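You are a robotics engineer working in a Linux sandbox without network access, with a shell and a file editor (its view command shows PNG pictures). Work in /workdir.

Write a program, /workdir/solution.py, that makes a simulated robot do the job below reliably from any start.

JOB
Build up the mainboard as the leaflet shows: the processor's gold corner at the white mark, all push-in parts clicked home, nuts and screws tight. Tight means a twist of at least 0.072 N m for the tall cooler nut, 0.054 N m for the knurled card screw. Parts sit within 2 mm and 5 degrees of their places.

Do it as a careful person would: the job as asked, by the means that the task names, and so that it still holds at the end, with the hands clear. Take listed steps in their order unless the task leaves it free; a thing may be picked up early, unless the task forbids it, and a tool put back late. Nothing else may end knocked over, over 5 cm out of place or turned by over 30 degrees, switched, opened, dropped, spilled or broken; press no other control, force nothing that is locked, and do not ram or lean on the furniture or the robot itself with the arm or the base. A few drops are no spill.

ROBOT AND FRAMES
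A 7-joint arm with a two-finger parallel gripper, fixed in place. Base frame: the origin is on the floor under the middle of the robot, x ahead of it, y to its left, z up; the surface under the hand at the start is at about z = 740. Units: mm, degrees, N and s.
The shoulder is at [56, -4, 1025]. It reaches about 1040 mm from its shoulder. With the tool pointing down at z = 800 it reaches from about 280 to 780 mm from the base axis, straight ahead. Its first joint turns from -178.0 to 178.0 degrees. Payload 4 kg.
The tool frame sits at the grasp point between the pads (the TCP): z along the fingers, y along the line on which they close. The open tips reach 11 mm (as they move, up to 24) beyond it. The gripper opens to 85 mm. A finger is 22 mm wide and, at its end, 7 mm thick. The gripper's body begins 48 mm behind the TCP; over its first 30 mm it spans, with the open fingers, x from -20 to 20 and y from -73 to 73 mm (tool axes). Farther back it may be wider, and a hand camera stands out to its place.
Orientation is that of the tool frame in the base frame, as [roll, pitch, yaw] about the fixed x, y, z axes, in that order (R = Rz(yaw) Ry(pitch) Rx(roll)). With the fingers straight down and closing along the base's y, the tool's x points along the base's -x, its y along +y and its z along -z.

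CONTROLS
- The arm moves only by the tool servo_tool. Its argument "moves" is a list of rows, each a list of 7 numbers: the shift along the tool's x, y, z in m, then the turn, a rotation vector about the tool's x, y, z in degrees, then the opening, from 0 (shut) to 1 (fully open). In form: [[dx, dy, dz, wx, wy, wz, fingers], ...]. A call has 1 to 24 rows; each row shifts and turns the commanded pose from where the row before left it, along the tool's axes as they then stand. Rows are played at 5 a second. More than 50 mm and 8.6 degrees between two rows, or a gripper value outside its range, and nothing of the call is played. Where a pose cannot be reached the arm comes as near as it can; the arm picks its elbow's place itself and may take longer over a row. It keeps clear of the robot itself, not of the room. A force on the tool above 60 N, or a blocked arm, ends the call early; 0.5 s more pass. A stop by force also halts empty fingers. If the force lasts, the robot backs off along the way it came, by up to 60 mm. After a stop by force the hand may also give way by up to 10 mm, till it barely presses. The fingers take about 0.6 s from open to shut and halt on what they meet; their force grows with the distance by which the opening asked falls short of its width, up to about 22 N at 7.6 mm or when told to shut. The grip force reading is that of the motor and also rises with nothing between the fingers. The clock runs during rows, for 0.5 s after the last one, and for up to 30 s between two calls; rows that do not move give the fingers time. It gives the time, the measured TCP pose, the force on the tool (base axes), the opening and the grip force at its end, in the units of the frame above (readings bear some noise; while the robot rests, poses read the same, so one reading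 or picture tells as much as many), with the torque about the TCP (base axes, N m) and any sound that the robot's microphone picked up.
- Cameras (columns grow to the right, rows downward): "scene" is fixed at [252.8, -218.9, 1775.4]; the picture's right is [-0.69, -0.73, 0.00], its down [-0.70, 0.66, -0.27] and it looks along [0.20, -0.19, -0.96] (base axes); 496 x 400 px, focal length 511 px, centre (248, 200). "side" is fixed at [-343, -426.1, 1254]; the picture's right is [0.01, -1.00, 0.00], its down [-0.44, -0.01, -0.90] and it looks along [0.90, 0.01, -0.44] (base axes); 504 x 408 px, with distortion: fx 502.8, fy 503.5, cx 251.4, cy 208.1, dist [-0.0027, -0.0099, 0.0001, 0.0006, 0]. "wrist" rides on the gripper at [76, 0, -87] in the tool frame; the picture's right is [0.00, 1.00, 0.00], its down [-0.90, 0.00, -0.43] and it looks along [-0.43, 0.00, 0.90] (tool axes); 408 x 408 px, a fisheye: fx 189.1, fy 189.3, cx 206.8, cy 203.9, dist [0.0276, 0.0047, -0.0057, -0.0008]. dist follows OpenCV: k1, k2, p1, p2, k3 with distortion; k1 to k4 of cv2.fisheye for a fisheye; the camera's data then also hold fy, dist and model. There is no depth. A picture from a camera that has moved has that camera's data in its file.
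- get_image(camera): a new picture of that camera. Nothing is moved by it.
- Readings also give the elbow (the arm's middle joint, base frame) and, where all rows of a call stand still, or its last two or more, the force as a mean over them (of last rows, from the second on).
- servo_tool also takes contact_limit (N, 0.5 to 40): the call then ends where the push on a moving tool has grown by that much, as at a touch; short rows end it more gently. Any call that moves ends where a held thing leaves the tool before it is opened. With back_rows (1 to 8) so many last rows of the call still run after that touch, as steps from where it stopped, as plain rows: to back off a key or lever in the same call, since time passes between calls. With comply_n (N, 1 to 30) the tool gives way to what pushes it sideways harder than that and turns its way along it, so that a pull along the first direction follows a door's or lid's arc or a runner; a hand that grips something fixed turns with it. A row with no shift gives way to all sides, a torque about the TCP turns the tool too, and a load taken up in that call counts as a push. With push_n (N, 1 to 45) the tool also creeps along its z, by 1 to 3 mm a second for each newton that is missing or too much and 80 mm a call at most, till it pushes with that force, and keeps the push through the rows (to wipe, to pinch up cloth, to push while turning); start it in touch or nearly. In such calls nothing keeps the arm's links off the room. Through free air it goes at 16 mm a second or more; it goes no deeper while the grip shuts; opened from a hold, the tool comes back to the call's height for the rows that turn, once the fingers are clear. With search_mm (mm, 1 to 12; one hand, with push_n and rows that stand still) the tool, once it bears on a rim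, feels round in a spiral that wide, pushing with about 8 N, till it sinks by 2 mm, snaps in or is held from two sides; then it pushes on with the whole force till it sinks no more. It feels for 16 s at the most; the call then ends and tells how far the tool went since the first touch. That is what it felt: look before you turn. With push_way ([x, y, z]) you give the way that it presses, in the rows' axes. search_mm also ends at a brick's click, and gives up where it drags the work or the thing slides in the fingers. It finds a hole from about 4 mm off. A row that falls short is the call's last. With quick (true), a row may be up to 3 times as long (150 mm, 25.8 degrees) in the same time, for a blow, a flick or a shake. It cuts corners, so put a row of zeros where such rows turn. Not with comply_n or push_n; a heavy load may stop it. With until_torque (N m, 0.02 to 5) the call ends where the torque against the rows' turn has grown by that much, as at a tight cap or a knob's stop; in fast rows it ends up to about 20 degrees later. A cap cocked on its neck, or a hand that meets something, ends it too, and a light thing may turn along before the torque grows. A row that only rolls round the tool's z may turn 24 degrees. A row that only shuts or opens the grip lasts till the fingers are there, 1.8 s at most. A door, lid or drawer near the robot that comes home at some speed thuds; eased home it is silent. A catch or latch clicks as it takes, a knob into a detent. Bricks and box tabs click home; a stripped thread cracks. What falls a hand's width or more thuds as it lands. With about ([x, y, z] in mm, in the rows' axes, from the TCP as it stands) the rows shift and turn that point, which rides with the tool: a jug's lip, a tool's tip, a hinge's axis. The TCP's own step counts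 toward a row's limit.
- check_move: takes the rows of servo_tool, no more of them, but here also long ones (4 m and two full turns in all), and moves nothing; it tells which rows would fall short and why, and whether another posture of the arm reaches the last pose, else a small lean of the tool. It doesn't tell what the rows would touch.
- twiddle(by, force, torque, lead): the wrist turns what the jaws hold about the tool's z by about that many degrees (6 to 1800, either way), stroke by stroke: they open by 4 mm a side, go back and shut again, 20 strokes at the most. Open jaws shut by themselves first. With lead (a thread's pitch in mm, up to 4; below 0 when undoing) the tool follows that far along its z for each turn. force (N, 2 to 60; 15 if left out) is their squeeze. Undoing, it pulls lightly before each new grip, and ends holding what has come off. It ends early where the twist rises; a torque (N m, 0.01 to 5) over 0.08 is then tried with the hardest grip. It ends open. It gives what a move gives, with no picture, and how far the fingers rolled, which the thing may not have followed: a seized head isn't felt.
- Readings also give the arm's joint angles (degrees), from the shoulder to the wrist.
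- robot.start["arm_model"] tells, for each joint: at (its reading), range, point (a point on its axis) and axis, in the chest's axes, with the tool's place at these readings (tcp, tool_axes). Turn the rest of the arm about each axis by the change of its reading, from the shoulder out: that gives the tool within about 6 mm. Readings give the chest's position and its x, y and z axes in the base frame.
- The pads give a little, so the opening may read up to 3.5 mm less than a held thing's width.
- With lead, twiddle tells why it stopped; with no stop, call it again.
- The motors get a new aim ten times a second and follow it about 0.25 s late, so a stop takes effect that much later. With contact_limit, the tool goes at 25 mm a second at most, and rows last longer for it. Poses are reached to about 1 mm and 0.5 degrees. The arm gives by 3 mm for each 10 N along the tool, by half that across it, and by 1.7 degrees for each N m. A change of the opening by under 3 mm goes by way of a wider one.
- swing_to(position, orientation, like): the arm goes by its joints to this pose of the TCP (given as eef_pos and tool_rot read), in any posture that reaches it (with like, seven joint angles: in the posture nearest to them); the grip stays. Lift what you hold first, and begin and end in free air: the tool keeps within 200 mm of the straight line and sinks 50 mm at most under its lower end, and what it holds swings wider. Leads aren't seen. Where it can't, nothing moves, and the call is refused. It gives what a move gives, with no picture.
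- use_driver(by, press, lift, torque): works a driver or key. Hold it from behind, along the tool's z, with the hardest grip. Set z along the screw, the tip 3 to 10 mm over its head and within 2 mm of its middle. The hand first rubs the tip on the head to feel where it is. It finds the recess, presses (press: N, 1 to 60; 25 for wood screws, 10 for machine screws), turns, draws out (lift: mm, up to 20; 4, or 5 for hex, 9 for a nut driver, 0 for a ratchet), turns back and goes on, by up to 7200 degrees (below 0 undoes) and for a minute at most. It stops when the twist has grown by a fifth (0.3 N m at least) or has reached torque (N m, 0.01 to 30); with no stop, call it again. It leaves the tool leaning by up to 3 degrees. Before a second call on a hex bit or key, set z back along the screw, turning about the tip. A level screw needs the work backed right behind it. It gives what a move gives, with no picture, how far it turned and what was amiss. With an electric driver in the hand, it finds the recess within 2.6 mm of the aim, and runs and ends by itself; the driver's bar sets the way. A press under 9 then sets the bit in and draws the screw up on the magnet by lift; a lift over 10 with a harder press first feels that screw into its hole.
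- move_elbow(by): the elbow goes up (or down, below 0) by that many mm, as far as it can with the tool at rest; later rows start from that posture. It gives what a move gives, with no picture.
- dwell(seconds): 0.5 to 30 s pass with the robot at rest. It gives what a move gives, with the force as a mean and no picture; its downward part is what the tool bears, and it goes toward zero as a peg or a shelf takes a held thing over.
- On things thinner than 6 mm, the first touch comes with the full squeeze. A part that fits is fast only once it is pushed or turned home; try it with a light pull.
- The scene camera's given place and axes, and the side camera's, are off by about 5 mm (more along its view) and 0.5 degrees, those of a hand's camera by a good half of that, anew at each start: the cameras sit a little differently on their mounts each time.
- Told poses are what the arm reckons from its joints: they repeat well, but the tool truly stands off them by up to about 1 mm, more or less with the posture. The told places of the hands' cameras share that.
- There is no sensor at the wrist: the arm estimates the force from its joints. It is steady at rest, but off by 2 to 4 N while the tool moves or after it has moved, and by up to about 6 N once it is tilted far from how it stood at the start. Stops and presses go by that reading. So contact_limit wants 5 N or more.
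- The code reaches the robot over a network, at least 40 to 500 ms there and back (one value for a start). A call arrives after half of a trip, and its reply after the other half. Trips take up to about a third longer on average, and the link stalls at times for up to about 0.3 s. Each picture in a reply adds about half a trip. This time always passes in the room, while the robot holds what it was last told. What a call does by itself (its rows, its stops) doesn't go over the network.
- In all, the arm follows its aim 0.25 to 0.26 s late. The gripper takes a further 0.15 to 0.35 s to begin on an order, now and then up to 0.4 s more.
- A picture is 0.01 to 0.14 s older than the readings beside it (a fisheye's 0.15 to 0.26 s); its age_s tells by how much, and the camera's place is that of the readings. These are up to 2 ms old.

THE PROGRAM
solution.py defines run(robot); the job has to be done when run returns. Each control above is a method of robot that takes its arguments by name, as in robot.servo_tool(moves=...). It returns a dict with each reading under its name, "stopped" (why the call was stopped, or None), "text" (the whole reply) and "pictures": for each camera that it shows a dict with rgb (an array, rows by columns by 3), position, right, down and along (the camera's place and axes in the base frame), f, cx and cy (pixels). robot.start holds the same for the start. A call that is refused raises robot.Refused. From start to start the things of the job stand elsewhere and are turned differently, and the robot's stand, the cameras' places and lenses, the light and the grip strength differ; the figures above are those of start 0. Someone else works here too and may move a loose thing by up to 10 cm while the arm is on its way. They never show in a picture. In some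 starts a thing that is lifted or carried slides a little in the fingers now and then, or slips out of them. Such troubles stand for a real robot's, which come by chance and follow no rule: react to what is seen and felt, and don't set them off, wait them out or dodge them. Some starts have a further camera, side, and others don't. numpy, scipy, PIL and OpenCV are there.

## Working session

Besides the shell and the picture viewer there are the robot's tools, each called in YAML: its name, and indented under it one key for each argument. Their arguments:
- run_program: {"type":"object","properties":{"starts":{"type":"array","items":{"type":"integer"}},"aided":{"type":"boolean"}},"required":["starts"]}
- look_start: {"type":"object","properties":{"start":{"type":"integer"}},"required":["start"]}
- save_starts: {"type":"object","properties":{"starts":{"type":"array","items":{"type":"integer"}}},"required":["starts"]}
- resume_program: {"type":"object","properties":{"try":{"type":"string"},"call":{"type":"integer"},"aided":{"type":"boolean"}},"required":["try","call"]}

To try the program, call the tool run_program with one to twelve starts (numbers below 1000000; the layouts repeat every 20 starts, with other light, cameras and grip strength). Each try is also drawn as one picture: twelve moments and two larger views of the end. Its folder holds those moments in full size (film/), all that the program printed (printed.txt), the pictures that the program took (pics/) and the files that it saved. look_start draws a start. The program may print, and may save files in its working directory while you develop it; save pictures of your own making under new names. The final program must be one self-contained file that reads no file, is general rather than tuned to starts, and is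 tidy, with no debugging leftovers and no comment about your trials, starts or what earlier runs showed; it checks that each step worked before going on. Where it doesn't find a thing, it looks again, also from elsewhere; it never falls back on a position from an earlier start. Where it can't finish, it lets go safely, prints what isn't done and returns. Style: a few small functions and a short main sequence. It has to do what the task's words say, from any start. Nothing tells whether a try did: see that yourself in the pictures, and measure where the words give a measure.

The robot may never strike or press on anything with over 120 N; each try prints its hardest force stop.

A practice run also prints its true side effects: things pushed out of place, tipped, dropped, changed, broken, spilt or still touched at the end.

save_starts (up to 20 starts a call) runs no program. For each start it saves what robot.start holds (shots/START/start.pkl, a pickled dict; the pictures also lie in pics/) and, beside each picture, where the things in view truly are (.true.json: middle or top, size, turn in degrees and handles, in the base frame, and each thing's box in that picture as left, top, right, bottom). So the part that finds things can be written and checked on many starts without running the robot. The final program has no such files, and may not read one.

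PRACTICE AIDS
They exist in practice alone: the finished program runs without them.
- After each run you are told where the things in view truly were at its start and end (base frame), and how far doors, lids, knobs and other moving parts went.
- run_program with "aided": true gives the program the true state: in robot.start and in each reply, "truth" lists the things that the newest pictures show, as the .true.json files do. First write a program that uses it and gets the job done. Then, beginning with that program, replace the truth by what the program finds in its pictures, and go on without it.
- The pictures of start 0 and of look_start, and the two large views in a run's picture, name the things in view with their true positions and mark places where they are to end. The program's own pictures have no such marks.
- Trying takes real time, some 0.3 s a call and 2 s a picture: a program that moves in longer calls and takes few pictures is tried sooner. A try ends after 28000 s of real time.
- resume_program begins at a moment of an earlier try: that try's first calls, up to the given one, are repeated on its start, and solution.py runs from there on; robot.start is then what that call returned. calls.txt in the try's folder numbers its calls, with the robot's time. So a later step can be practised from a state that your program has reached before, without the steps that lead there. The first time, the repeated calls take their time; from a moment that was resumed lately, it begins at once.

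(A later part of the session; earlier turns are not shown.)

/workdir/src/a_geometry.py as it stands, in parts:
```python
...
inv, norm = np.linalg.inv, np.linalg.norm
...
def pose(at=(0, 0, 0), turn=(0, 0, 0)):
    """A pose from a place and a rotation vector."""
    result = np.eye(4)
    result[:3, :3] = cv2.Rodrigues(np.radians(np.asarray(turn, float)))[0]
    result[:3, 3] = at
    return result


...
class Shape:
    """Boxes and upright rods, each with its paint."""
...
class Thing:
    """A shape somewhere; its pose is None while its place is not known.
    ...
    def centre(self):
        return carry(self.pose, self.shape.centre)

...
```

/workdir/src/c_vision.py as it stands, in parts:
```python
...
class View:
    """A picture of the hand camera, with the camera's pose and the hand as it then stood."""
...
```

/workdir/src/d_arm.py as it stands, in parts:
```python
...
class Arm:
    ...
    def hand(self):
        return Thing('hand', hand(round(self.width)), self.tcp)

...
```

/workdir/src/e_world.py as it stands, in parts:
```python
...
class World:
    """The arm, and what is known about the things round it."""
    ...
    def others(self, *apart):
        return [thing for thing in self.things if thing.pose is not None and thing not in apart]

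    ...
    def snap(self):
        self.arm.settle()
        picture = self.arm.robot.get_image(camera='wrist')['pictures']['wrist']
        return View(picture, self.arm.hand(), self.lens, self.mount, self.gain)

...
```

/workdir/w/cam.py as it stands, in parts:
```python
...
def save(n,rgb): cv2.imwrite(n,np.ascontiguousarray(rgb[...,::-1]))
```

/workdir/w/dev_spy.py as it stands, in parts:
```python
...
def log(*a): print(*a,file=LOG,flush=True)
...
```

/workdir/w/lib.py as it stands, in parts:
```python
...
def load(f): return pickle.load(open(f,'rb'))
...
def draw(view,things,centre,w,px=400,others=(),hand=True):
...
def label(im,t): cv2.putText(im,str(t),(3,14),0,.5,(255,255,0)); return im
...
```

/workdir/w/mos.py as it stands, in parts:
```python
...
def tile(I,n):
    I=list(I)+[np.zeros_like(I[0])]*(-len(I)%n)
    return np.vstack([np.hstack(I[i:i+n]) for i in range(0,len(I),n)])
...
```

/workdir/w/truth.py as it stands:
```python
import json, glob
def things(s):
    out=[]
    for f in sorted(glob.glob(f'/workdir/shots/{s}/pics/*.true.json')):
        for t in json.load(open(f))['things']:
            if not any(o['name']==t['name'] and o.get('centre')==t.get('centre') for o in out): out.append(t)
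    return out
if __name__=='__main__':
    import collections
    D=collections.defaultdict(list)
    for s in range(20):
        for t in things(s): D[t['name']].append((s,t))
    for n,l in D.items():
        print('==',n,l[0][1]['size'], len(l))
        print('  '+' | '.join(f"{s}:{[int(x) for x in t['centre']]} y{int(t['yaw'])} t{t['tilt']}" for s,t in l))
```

```bash
cd /workdir; L=runs/011_start24/log.txt; awk '/PLAN beeper/{n++} n==2' $L | head -42 | cut -c1-200; echo; grep -v '^   #' runs/011_start25/log.txt | grep 'confirm\|MEAS\|touch' | cut -c1-100
```

```text
PLAN beeper [377.8  -5.3   7.3] up [0.0, 0.0, 1.0] -> seat cost 1.3+0.3+0.6 w12.0 z [0.21, 0.01, -0.98] legs 0 [] cpu 1
   #170 t295 servo_tool 1  [-218.5 -205.9  111.2] F [ 1.2 -0.2  1. ] w 24.0 j3 -26 mean force: [1.3, -0.09, 0.94] | joints allow a turn about the tool's z of: [330.0, -190.0]
   #171 t300 swing_to 0  [368.7  -5.5  99.8] F [0.2 0.5 0.7] w 24.0 j3 2 
   #172 t301 servo_tool 1  [368.2  -5.4  99.7] F [0.3 0.5 0.8] w 24.0 j3 2 mean force: [0.24, 0.24, 0.7] | joints allow a turn about the tool's z of: [140.0, -240.0]
   #173 t302 dwell 0  [368.2  -5.4  99.7] F [0.4 0.2 0.5] w 24.0 j3 2 mean force: [0.4, 0.31, 0.76]
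   #174 picture 36
confirm beeper True q0.65 gain3.41 moved [-0.6  0.3 -0.2] [ 0.1 -0.1 -0. ]
   #175 t303 servo_tool 1  [368.6  -5.4  72.7] F [-0.4  1.5  1.8] w 24.0 j3 3 joints allow a turn about the tool's z of: [140.0, -240.0]
   #176 t304 dwell 0  [367.9  -6.1  70.3] F [0.5 0.8 1.5] w 24.0 j3 3 mean force: [0.75, 0.86, 1.2]
   #177 t305 servo_tool 1  [367.8  -4.8  69.5] F [0.1 0.6 0.5] w 24.0 j3 2 joints allow a turn about the tool's z of: [140.0, -240.0]
   #178 t307 servo_tool 1 {'contact_limit': 9} [375.4  -4.8  35.1] F [0.8 1.3 0.5] w 24.0 j3 3 joints allow a turn about the tool's z of: [140.0, -240.0]
   #179 t308 dwell 0  [375.1  -4.7  35.3] F [ 1.   0.9 -0.6] w 24.0 j3 3 mean force: [1.03, 0.97, -0.39]
   #180 t309 servo_tool 1  [375.2  -5.7  35.5] F [0.2 2.3 0.5] w 24.0 j3 3 joints allow a turn about the tool's z of: [140.0, -240.0]
   #181 t311 servo_tool 3  [375.2  -5.   36. ] F [0.  2.3 0. ] w 12.0 j3 3 mean force: [-0.32, 1.83, -0.01] | joints allow a turn about the tool's z of: [140.0, -240.0]
   #182 t313 servo_tool 1 {'contact_limit': 20} [374.9  -5.2  55.5] F [0.2 1.  0.1] w 12.0 j3 3 joints allow a turn about the tool's z of: [140.0, -240.0]
   #183 t317 servo_tool 20  [ -47.1 -105.9  137.4] F [1.1 1.  0.5] w 12.0 j3 -48 joints allow a turn about the tool's z of: [300.0, -180.0]
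   #184 t319 dwell 0  [ -46.8 -105.9  137.4] F [1.  1.4 0.3] w 12.0 j3 -48 mean force: [1.1, 1.41, 0.24]
   #185 picture 37
held beeper slid [-1.2 -0.5  1.1] [-0.  -2.4 -0. ] anchor [0. 0. 0.]
   #186 t320 servo_tool 2  [ -46.7 -105.7   65.2] F [-1.1  1.6  0.6] w 12.0 j3 -42 joints allow a turn about the tool's z of: [300.0, -170.0]
   #187 t321 dwell 0  [ -46.5 -105.6   65.6] F [-1.   0.7  0.5] w 12.0 j3 -42 mean force: [-1.15, 0.46, 0.82]
   #188 picture 38
held beeper slid [-0.2  0.1  0.4] [0.1 1.6 0. ] anchor [0.  0.2 0.5]
   #189 t322 servo_tool 1  [ -45.9 -103.8   59.4] F [-0.7  1.2  0.3] w 12.0 j3 -39 joints allow a turn about the tool's z of: [300.0, -170.0]
   #190 t324 dwell 0  [ -45.9 -104.2   59.2] F [0.4 0.8 0.8] w 12.0 j3 -39 mean force: [0.36, 0.98, 0.78]
   #191 t324 servo_tool 1  [ -46.7 -104.1   59.2] F [ 1.   1.4 -0.2] w 12.0 j3 -39 joints allow a turn about the tool's z of: [300.0, -170.0]
   #192 t326 servo_tool 1 {'contact_limit': 6} [ -46.5 -104.8   52.1] F [-0.2  1.   0.9] w 12.0 j3 -38 joints allow a turn about the tool's z of: [300.0, -170.0] | stopped in row 1: the force on the t
touch at 3.0
   #193 t328 servo_tool 5 {'push_n': 5, 'push_way': [-0.21132479645538862, -0.0017059116855773996, 0.9774144055969349]} [ -46.4 -105.    49.5] F [-2.2  2.3  1.9] w 12.0 j3 -38 mean force: [-1.17, 1.52
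push 5 at 0.4
   #194 t329 servo_tool 5 {'push_n': 10, 'push_way': [-0.21132479645538862, -0.0017059116855773996, 0.9774144055969349]} [ -46.3 -105.3   49. ] F [-3.   2.4 10.6] w 12.0 j3 -38 mean force: [-2.88, 2.9
push 10 at -0.1
   #195 t331 servo_tool 5 {'push_n': 16, 'push_way': [-0.21132479645538862, -0.0017059116855773996, 0.9774144055969349]} [ -46.3 -105.3   48.9] F [-3.9  2.9 15.4] w 12.0 j3 -38 mean force: [-3.7, 3.07
push 16 at -0.2
   #196 t333 servo_tool 5 {'push_n': 24, 'push_way': [-0.21132479645538862, -0.0017059116855773996, 0.9774144055969349]} [ -46.9 -104.9   45.1] F [-4.8  6.9 21.1] w 12.0 j3 -37 mean force: [-4.49, 5.8
push 24 at -4.0
   #197 t335 servo_tool 3  [ -47.3 -104.6   44.7] F [1.6 1.4 1.9] w 24.4 j3 -37 mean force: [1.49, 1.46, 2.13] | joints allow a turn about the tool's z of: [300.0, -170.0] | heard: pop
   #198 t336 servo_tool 1  [ -41.5 -109.5   70.9] F [ 0.8 -0.1  0.8] w 24.4 j3 -41 joints allow a turn about the tool's z of: [300.0, -170.0]
   #199 t337 servo_tool 1  [ -41.  -109.4   96.1] F [0.9 2.  0.3] w 24.4 j3 -44 joints allow a turn about the tool's z of: [300.0, -170.0]
   #200 t342 swing_to 0  [-101.1 -105.9   96.6] F [0.4 0.4 0.1] w 24.4 j3 1 
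   #201 t343 servo_tool 1  [-101.  -105.7   94.5] F [-0.3  1.   0.3] w 24.4 j3 1 joints allow a turn about the tool's z of: [160.0, -310.0]
   #202 t344 dwell 0  [-100.9 -105.6   94.6] F [-0.1  0.9  0.1] w 24.4 j3 1 mean force: [-0.18, 0.93, 0.19]

confirm processor True q0.42 gain0.02 moved [ 0.  -0.1 -0.3] [-0.   0.  -0.1]
MEASURED processor [52.  28.  16.5] [-1.3 -0.3  0.2] q0.43
finger touch 0.8
MEASURED processor [52.5 28.5 16.6] [-0.7  0.   0. ] q0.43
confirm graphics card True q0.47 gain4.94 moved [-0.2 -0.5  0.4] [ 1.8 -0.7 -0. ]
confirm graphics card True q0.43 gain3.98 moved [-0.1  0.4 -0.5] [-0.3 -1.1  0.1]
confirm beeper True q0.52 gain3.01 moved [-0.8 -0.2 -0.3] [ 0. -0. -0.]
touch at 4.1
MEASURED beeper [ -47.7 -104.9    8.8] [-0.1  0.2 -0. ] q0.18
finger touch 3.8
MEASURED beeper [ -46.5 -102.1    9.1] [-0.4 -0.1  0. ] q0.19
confirm coin cell False q0.47 gain-0.88 moved [ 0.7 -2.2 -0.1] [-0.  0.  0.]
confirm regulator sink True q0.34 gain5.03 moved [0.8 0.5 0. ] [-0.  0. -0.]
touch at -0.8
MEASURED regulator sink [52.  80.1 14.1] [-0.1  0.9  0.5] q0.43
finger touch 0.1
MEASURED regulator sink [52.1 80.1 13.9] [-0.3 -1.2  0.2] q0.45
confirm chipset sink True q0.49 gain5.38 moved [-0.7 -0.2 -0.2] [ 0.   0.  -0.3]
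touch at -0.2
MEASURED chipset sink [-76.  -62.   14.4] [-0.5  1.1 -0. ] q0.50
finger touch 0.3
MEASURED chipset sink [-76.1 -61.8  14.5] [ 0.1  0.9 -0. ] q0.49
confirm memory card True q0.30 gain0.88 moved [-1.   0.2  0.1] [-0.5 -4.9 -0.3]
confirm memory card True q0.27 gain0.97 moved [0.8 0.4 0. ] [-3.6 -2.6  0.4]
confirm memory card False q0.24 gain0.51 moved [-0.2  0.8  0. ] [ 0.6  1.2 -0.2]
confirm memory card True q0.26 gain1.44 moved [-0.8  0.4  0.1] [-1.6 -4.4 -0.3]
confirm memory card True q0.26 gain0.80 moved [-0.8  0.4  0. ] [-0.5 -6.1  0.3]
confirm memory card True q0.27 gain1.25 moved [1.1 1.  0. ] [-2.5  3.3 -0.1]
confirm memory card False q0.21 gain0.57 moved [-0.4 -0.7  0. ] [ 1.3 -4.7  0.5]
confirm memory card True q0.25 gain1.63 moved [0.3 0.1 0.1] [-1.4 -1.8  0.1]
touch at 7.4
MEASURED memory card [ 46.  -80.9  16.6] [ 0.9 -1.5  0.1] q0.36
finger touch -0.5
MEASURED memory card [ 50.2 -82.8   9.9] [-3.4 -0.8  0.2] q0.33
confirm processor sink True q0.41 gain3.52 moved [ 0.8 -0.   0.2] [ 0.2 -0.1 -0. ]
touch at 1.3
MEASURED processor sink [52.1 29.  22. ] [-0.   0.1  0.1] q0.51
finger touch 0.9
MEASURED processor sink [52.1 29.  21.9] [-0.1 -0.1  0.1] q0.54
confirm nut True q0.58 gain2.10 moved [-0.3  0.1  0.1] [0.2 0.  0. ]
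```

```bash
cd /workdir; ls -la --time-style=full-iso runs/011_start24/ runs/011_start25/ | awk '{print $7,$9}' | cut -c1-8,19-; for s in 24 25; do echo == $s; grep  'heard\|^PLAN' runs/011_start$s/log.txt | sed -e "s/'push_way': \[[^]]*\]//; s/mean force: [^|]*|//; s/joints allow[^|]*|//; s/| stopped in row.*//; s/^PLAN \([a-z ]*\).*/\1/" | uniq | cut -c1-150; done; grep -m1 'stopped in row' runs/011_start24/log.txt | cut -c100-600; head -c 600 runs/011_start24/calls.txt
```

```text
 
 
13:44:22 .
13:08:26 ..
00:00:00 calls.txt
13:44:22 film
00:00:00 film.png
13:42:55 log.txt
13:42:32 pics
13:42:55 printed.txt
13:42:55 rec.pkl
13:08:25 solution.py
 
 
 
13:29:50 .
13:08:26 ..
00:00:00 calls.txt
13:29:50 film
00:00:00 film.png
13:28:42 log.txt
13:28:42 pics
13:28:42 printed.txt
13:28:42 rec.pkl
13:08:26 solution.py
== 24
processor 
graphics card 
processor 
beeper 
network card 
beeper 
   #194 t329 servo_tool 5 {'push_n': 10, } [ -46.3 -105.3   49. ] F [-3.   2.4 10.6] w 12.0 j3 -38   heard: snap
   #197 t335 servo_tool 3  [ -47.3 -104.6   44.7] F [1.6 1.4 1.9] w 24.4 j3 -37   heard: pop
   #210 t357 servo_tool 1 {'contact_limit': 6} [ -47.9 -103.1   51.8] F [0.2 0.2 1.6] w 0.0 j3 -10  heard: snap 
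coin cell 
regulator sink 
   #248 t419 servo_tool 1 {'contact_limit': 6} [50.  79.8 47.9] F [-0.4  0.2  0.5] w 13.9 j3 -41  heard: snap 
chipset sink 
   #302 t506 servo_tool 1 {'contact_limit': 6} [-75.5 -62.6  45. ] F [ 0.6 -0.3  0.4] w 35.2 j3 19  heard: snap 
memory card 
   #357 t593 servo_tool 5 {'push_n': 24, } [ 44.  -41.6  52. ] F [-1.6 10.  20.4] w 4.0 j3 2   heard: snap
memory card 
   #408 t672 servo_tool 5 {'push_n': 24, } [ 43.5 -61.9  53.9] F [-2.3  6.7 23. ] w 4.0 j3 23   heard: snap
memory card 
   #457 t745 servo_tool 5 {'push_n': 24, } [ 40.5 -80.5  53.7] F [-1.   7.4 23.8] w 4.0 j3 -11   heard: snap
processor sink 
nut 
fan 
== 25
processor 
beeper 
graphics card 
beeper 
coin cell 
regulator sink 
   #215 t414 servo_tool 1 {'contact_limit': 6} [52.  79.8 46.3] F [3.4 1.3 1.2] w 14.0 j3 -0  heard: snap 
chipset sink 
   #268 t516 servo_tool 1 {'contact_limit': 6} [-73.6 -62.   43.3] F [1.1 1.9 0.3] w 35.2 j3 0  heard: snap 
memory card 
   #344 t640 servo_tool 5 {'push_n': 24, } [ 45.3 -82.   52.4] F [-2.5  3.5 24. ] w 4.0 j3 18   heard: snap
processor sink 
nut 
nts allow a turn about the tool's z of: [230.0, -190.0] | stopped in row 1: the force on the tool changed by as much as was asked; the commanded pose now lies on the row's line, as far along as the tool got
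1 4.7 s servo_tool
2 5.8 s dwell
3 6.0 s get_image
4 9.6 s servo_tool
5 10.7 s dwell
6 10.9 s get_image
7 16.5 s servo_tool
8 17.4 s servo_tool
9 18.6 s dwell
10 18.8 s get_image
11 22.4 s servo_tool
12 23.6 s dwell
13 23.8 s get_image
14 26.1 s servo_tool
15 27.3 s dwell
16 27.5 s get_image
17 29.8 s servo_tool
18 30.9 s dwell
19 31.1 s get_image
20 33.3 s servo_tool
21 34.5 s dwell
22 34.7 s get_image
23 36.9 s servo_tool
24 38.1 s dwell
25 38.3 s get_image
26 40.5 s servo_tool
27 41.7 s dwell
28 41.9 s get_image
29 44.2 s servo_tool
30 45.4 s dwell
31 45.6 s get_image
32 48.0 s servo_tool
3
```

View /workdir/runs/011_start24/film.png

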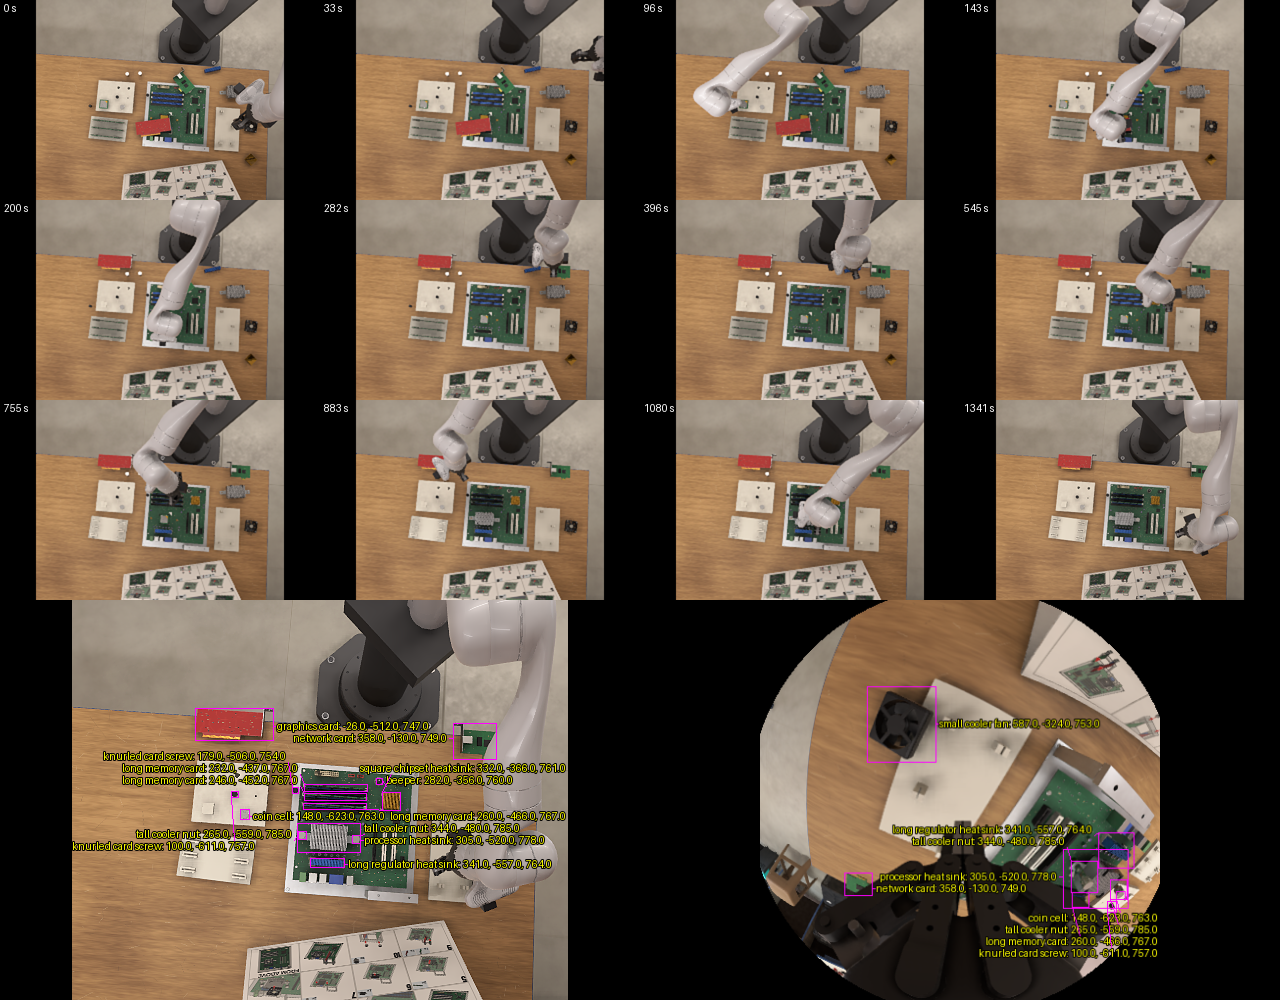

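```bash
cd /workdir
cd w; cat > rv.py <<'E'
from lib import *
def tcp_of(r):
    T=pose(r['eef_pos']); T[:3,:3]=Rotation.from_euler('xyz',r['tool_rot'],degrees=True).as_matrix(); return T
class Rec:
    def __init__(s,run):
        s.dir=glob.glob(f'/workdir/runs/*{run}')[-1]; s.d=load(s.dir+'/rec.pkl'); s.E=s.d['events']
        class F: start=s.d['start']
        s.w=w=World(F); w.mount,w.gain=s.d['mount'],s.d['gain']; lo,hi=s.d['table']; w.table.shape=Shape(('wood',False,lo[0],hi[0]),step=20); s.V={}
    def view(s,i):
        if i not in s.V:
            p,r,_=s.d['shots'][i]; p=dict(p,rgb=cv2.imdecode(p['rgb'],1))
            s.V[i]=View(p,Thing('hand',hand(round(r['grip_width'])),tcp_of(r)),s.w.lens,s.w.mount,s.w.gain)
        return s.V[i]
    def at(s,e):
        w=s.w
        for t,(n,p,st) in zip(w.things,e['things']): t.pose,t.state=p,st
        w.level=w.board.pose[2,3]
        c=[t for t in w.things if t.name==e['name'] and t.pose is not None]; t=min(c,key=lambda t:norm((t.pose-e['pose'])[:3,3])); t.pose=e['pose']
        return w,t,[s.view(i) for i in e['shots']]
    def pick(s,tag=None,name=None): return [e for e in s.E if tag in(None,e['tag']) and (name is None or e['name']==name)]
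    def show(s,e,px=300,size=None,dots=True):
        w,t,V=s.at(e)
        return [label(draw(v,[t]*dots,t.centre(),size or 2.2*t.shape.radius+25,px,w.others(t)),f"{e['tag']} {i}") for v,i in zip(V,e['shots'])]
E
cat > g1.py <<'E'
from rv import *
A,B=Rec('011_start24'),Rec('011_start25'); ims=[]
for R,tag,name,k in ((A,'confirm','processor',0),(A,'held','processor',1),(A,'confirm','coin cell',0),(B,'confirm','coin cell',0),(B,'held','nut',1),(A,'held','nut',1),(B,'confirm','memory card',0),(A,'held','memory card',1),(A,'held','beeper',1),(B,'held','beeper',1),(A,'seated','beeper',1),(B,'seated','beeper',1),(A,'seated','nut',1)):
    ims+=R.show(R.pick(tag,name)[k])
save('t.png',tile(ims,4))
E
python3 g1.py; awk '/PLAN beeper/{n++} n==2' ../runs/011_start25/log.txt | grep -A14 'anchor .*' | grep 'held\|push\|contact'| head -14 | sed -e "s/'push_way': \[[^]]*\]//; s/mean force.*//;s/joints allow.*//" | cut -c1-150
```

```text
held beeper slid [-0.9  0.2  1.7] [ 0.3 -1.8 -0.1] anchor [0. 0. 0.]
held beeper slid [-0.7 -0.1  1. ] [ 0.3  0.1 -0.1] anchor [-0.1 -0.2 -0.5]
   #159 t318 servo_tool 1 {'contact_limit': 6} [ -46.7 -101.7   52.7] F [1.9 0.2 1.7] w 11.5 j3 -16 
   #160 t320 servo_tool 5 {'push_n': 5, } [ -46.6 -101.6   52.6] F [1.1 2.4 5.4] w 11.5 j3 -16 
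push 5 at 4.0
   #161 t322 servo_tool 5 {'push_n': 10, } [ -46.6 -101.1   52.5] F [ 0.  3. 10.] w 11.5 j3 -16 
push 10 at 3.9
   #162 t323 servo_tool 5 {'push_n': 16, } [ -46.8 -101.4   51.9] F [-0.2  4.2 16.3] w 11.5 j3 -16 
push 16 at 3.3
   #163 t325 servo_tool 5 {'push_n': 24, } [ -47.8 -103.1   48.9] F [-1.5  7.7 24.5] w 11.5 j3 -16 
push 24 at 0.3
held regulator sink slid [ 0.5 -0.4  1.3] [-0.4  0.4  0.4] anchor [0. 0. 0.]
held regulator sink slid [ 0.4 -0.2 -0.4] [ 0.7 -0.3 -0.3] anchor [ 0.2 -0.2 -0.2]
   #215 t414 servo_tool 1 {'contact_limit': 6} [52.  79.8 46.3] F [3.4 1.3 1.2] w 14.0 j3 -0 Traceback (most recent call last):
  File "/workdir/w/g1.py", line 4, in <module>
    ims+=R.show(R.pick(tag,name)[k])
                ~~~~~~~~~~~~~~~~^^^
IndexError: list index out of range
```

View /workdir/w/t.png

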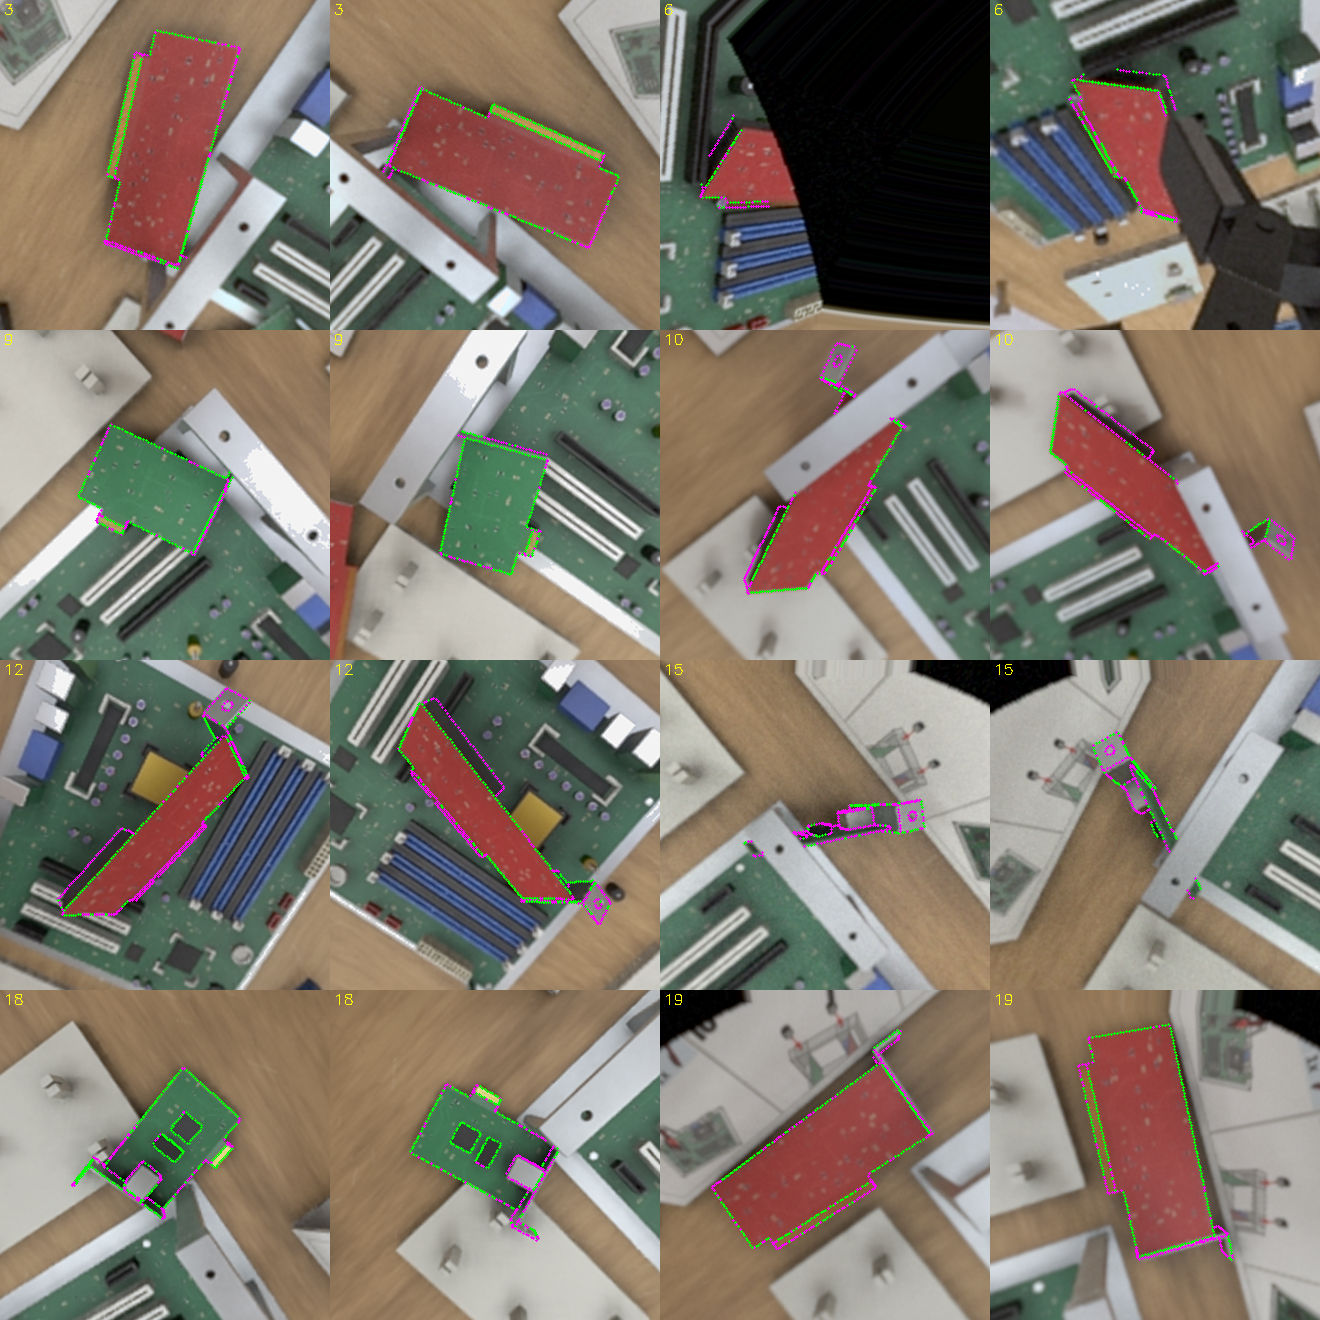

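```bash
cd /workdir/w; sed -i "s/(B,'held','nut',1)/(B,'held','nut',0)/; s/R.show(R.pick(tag,name)\[k\])/R.show(R.pick(tag,name)[k],260)/" g1.py; python3 g1.py
```

```text
(no output)
```

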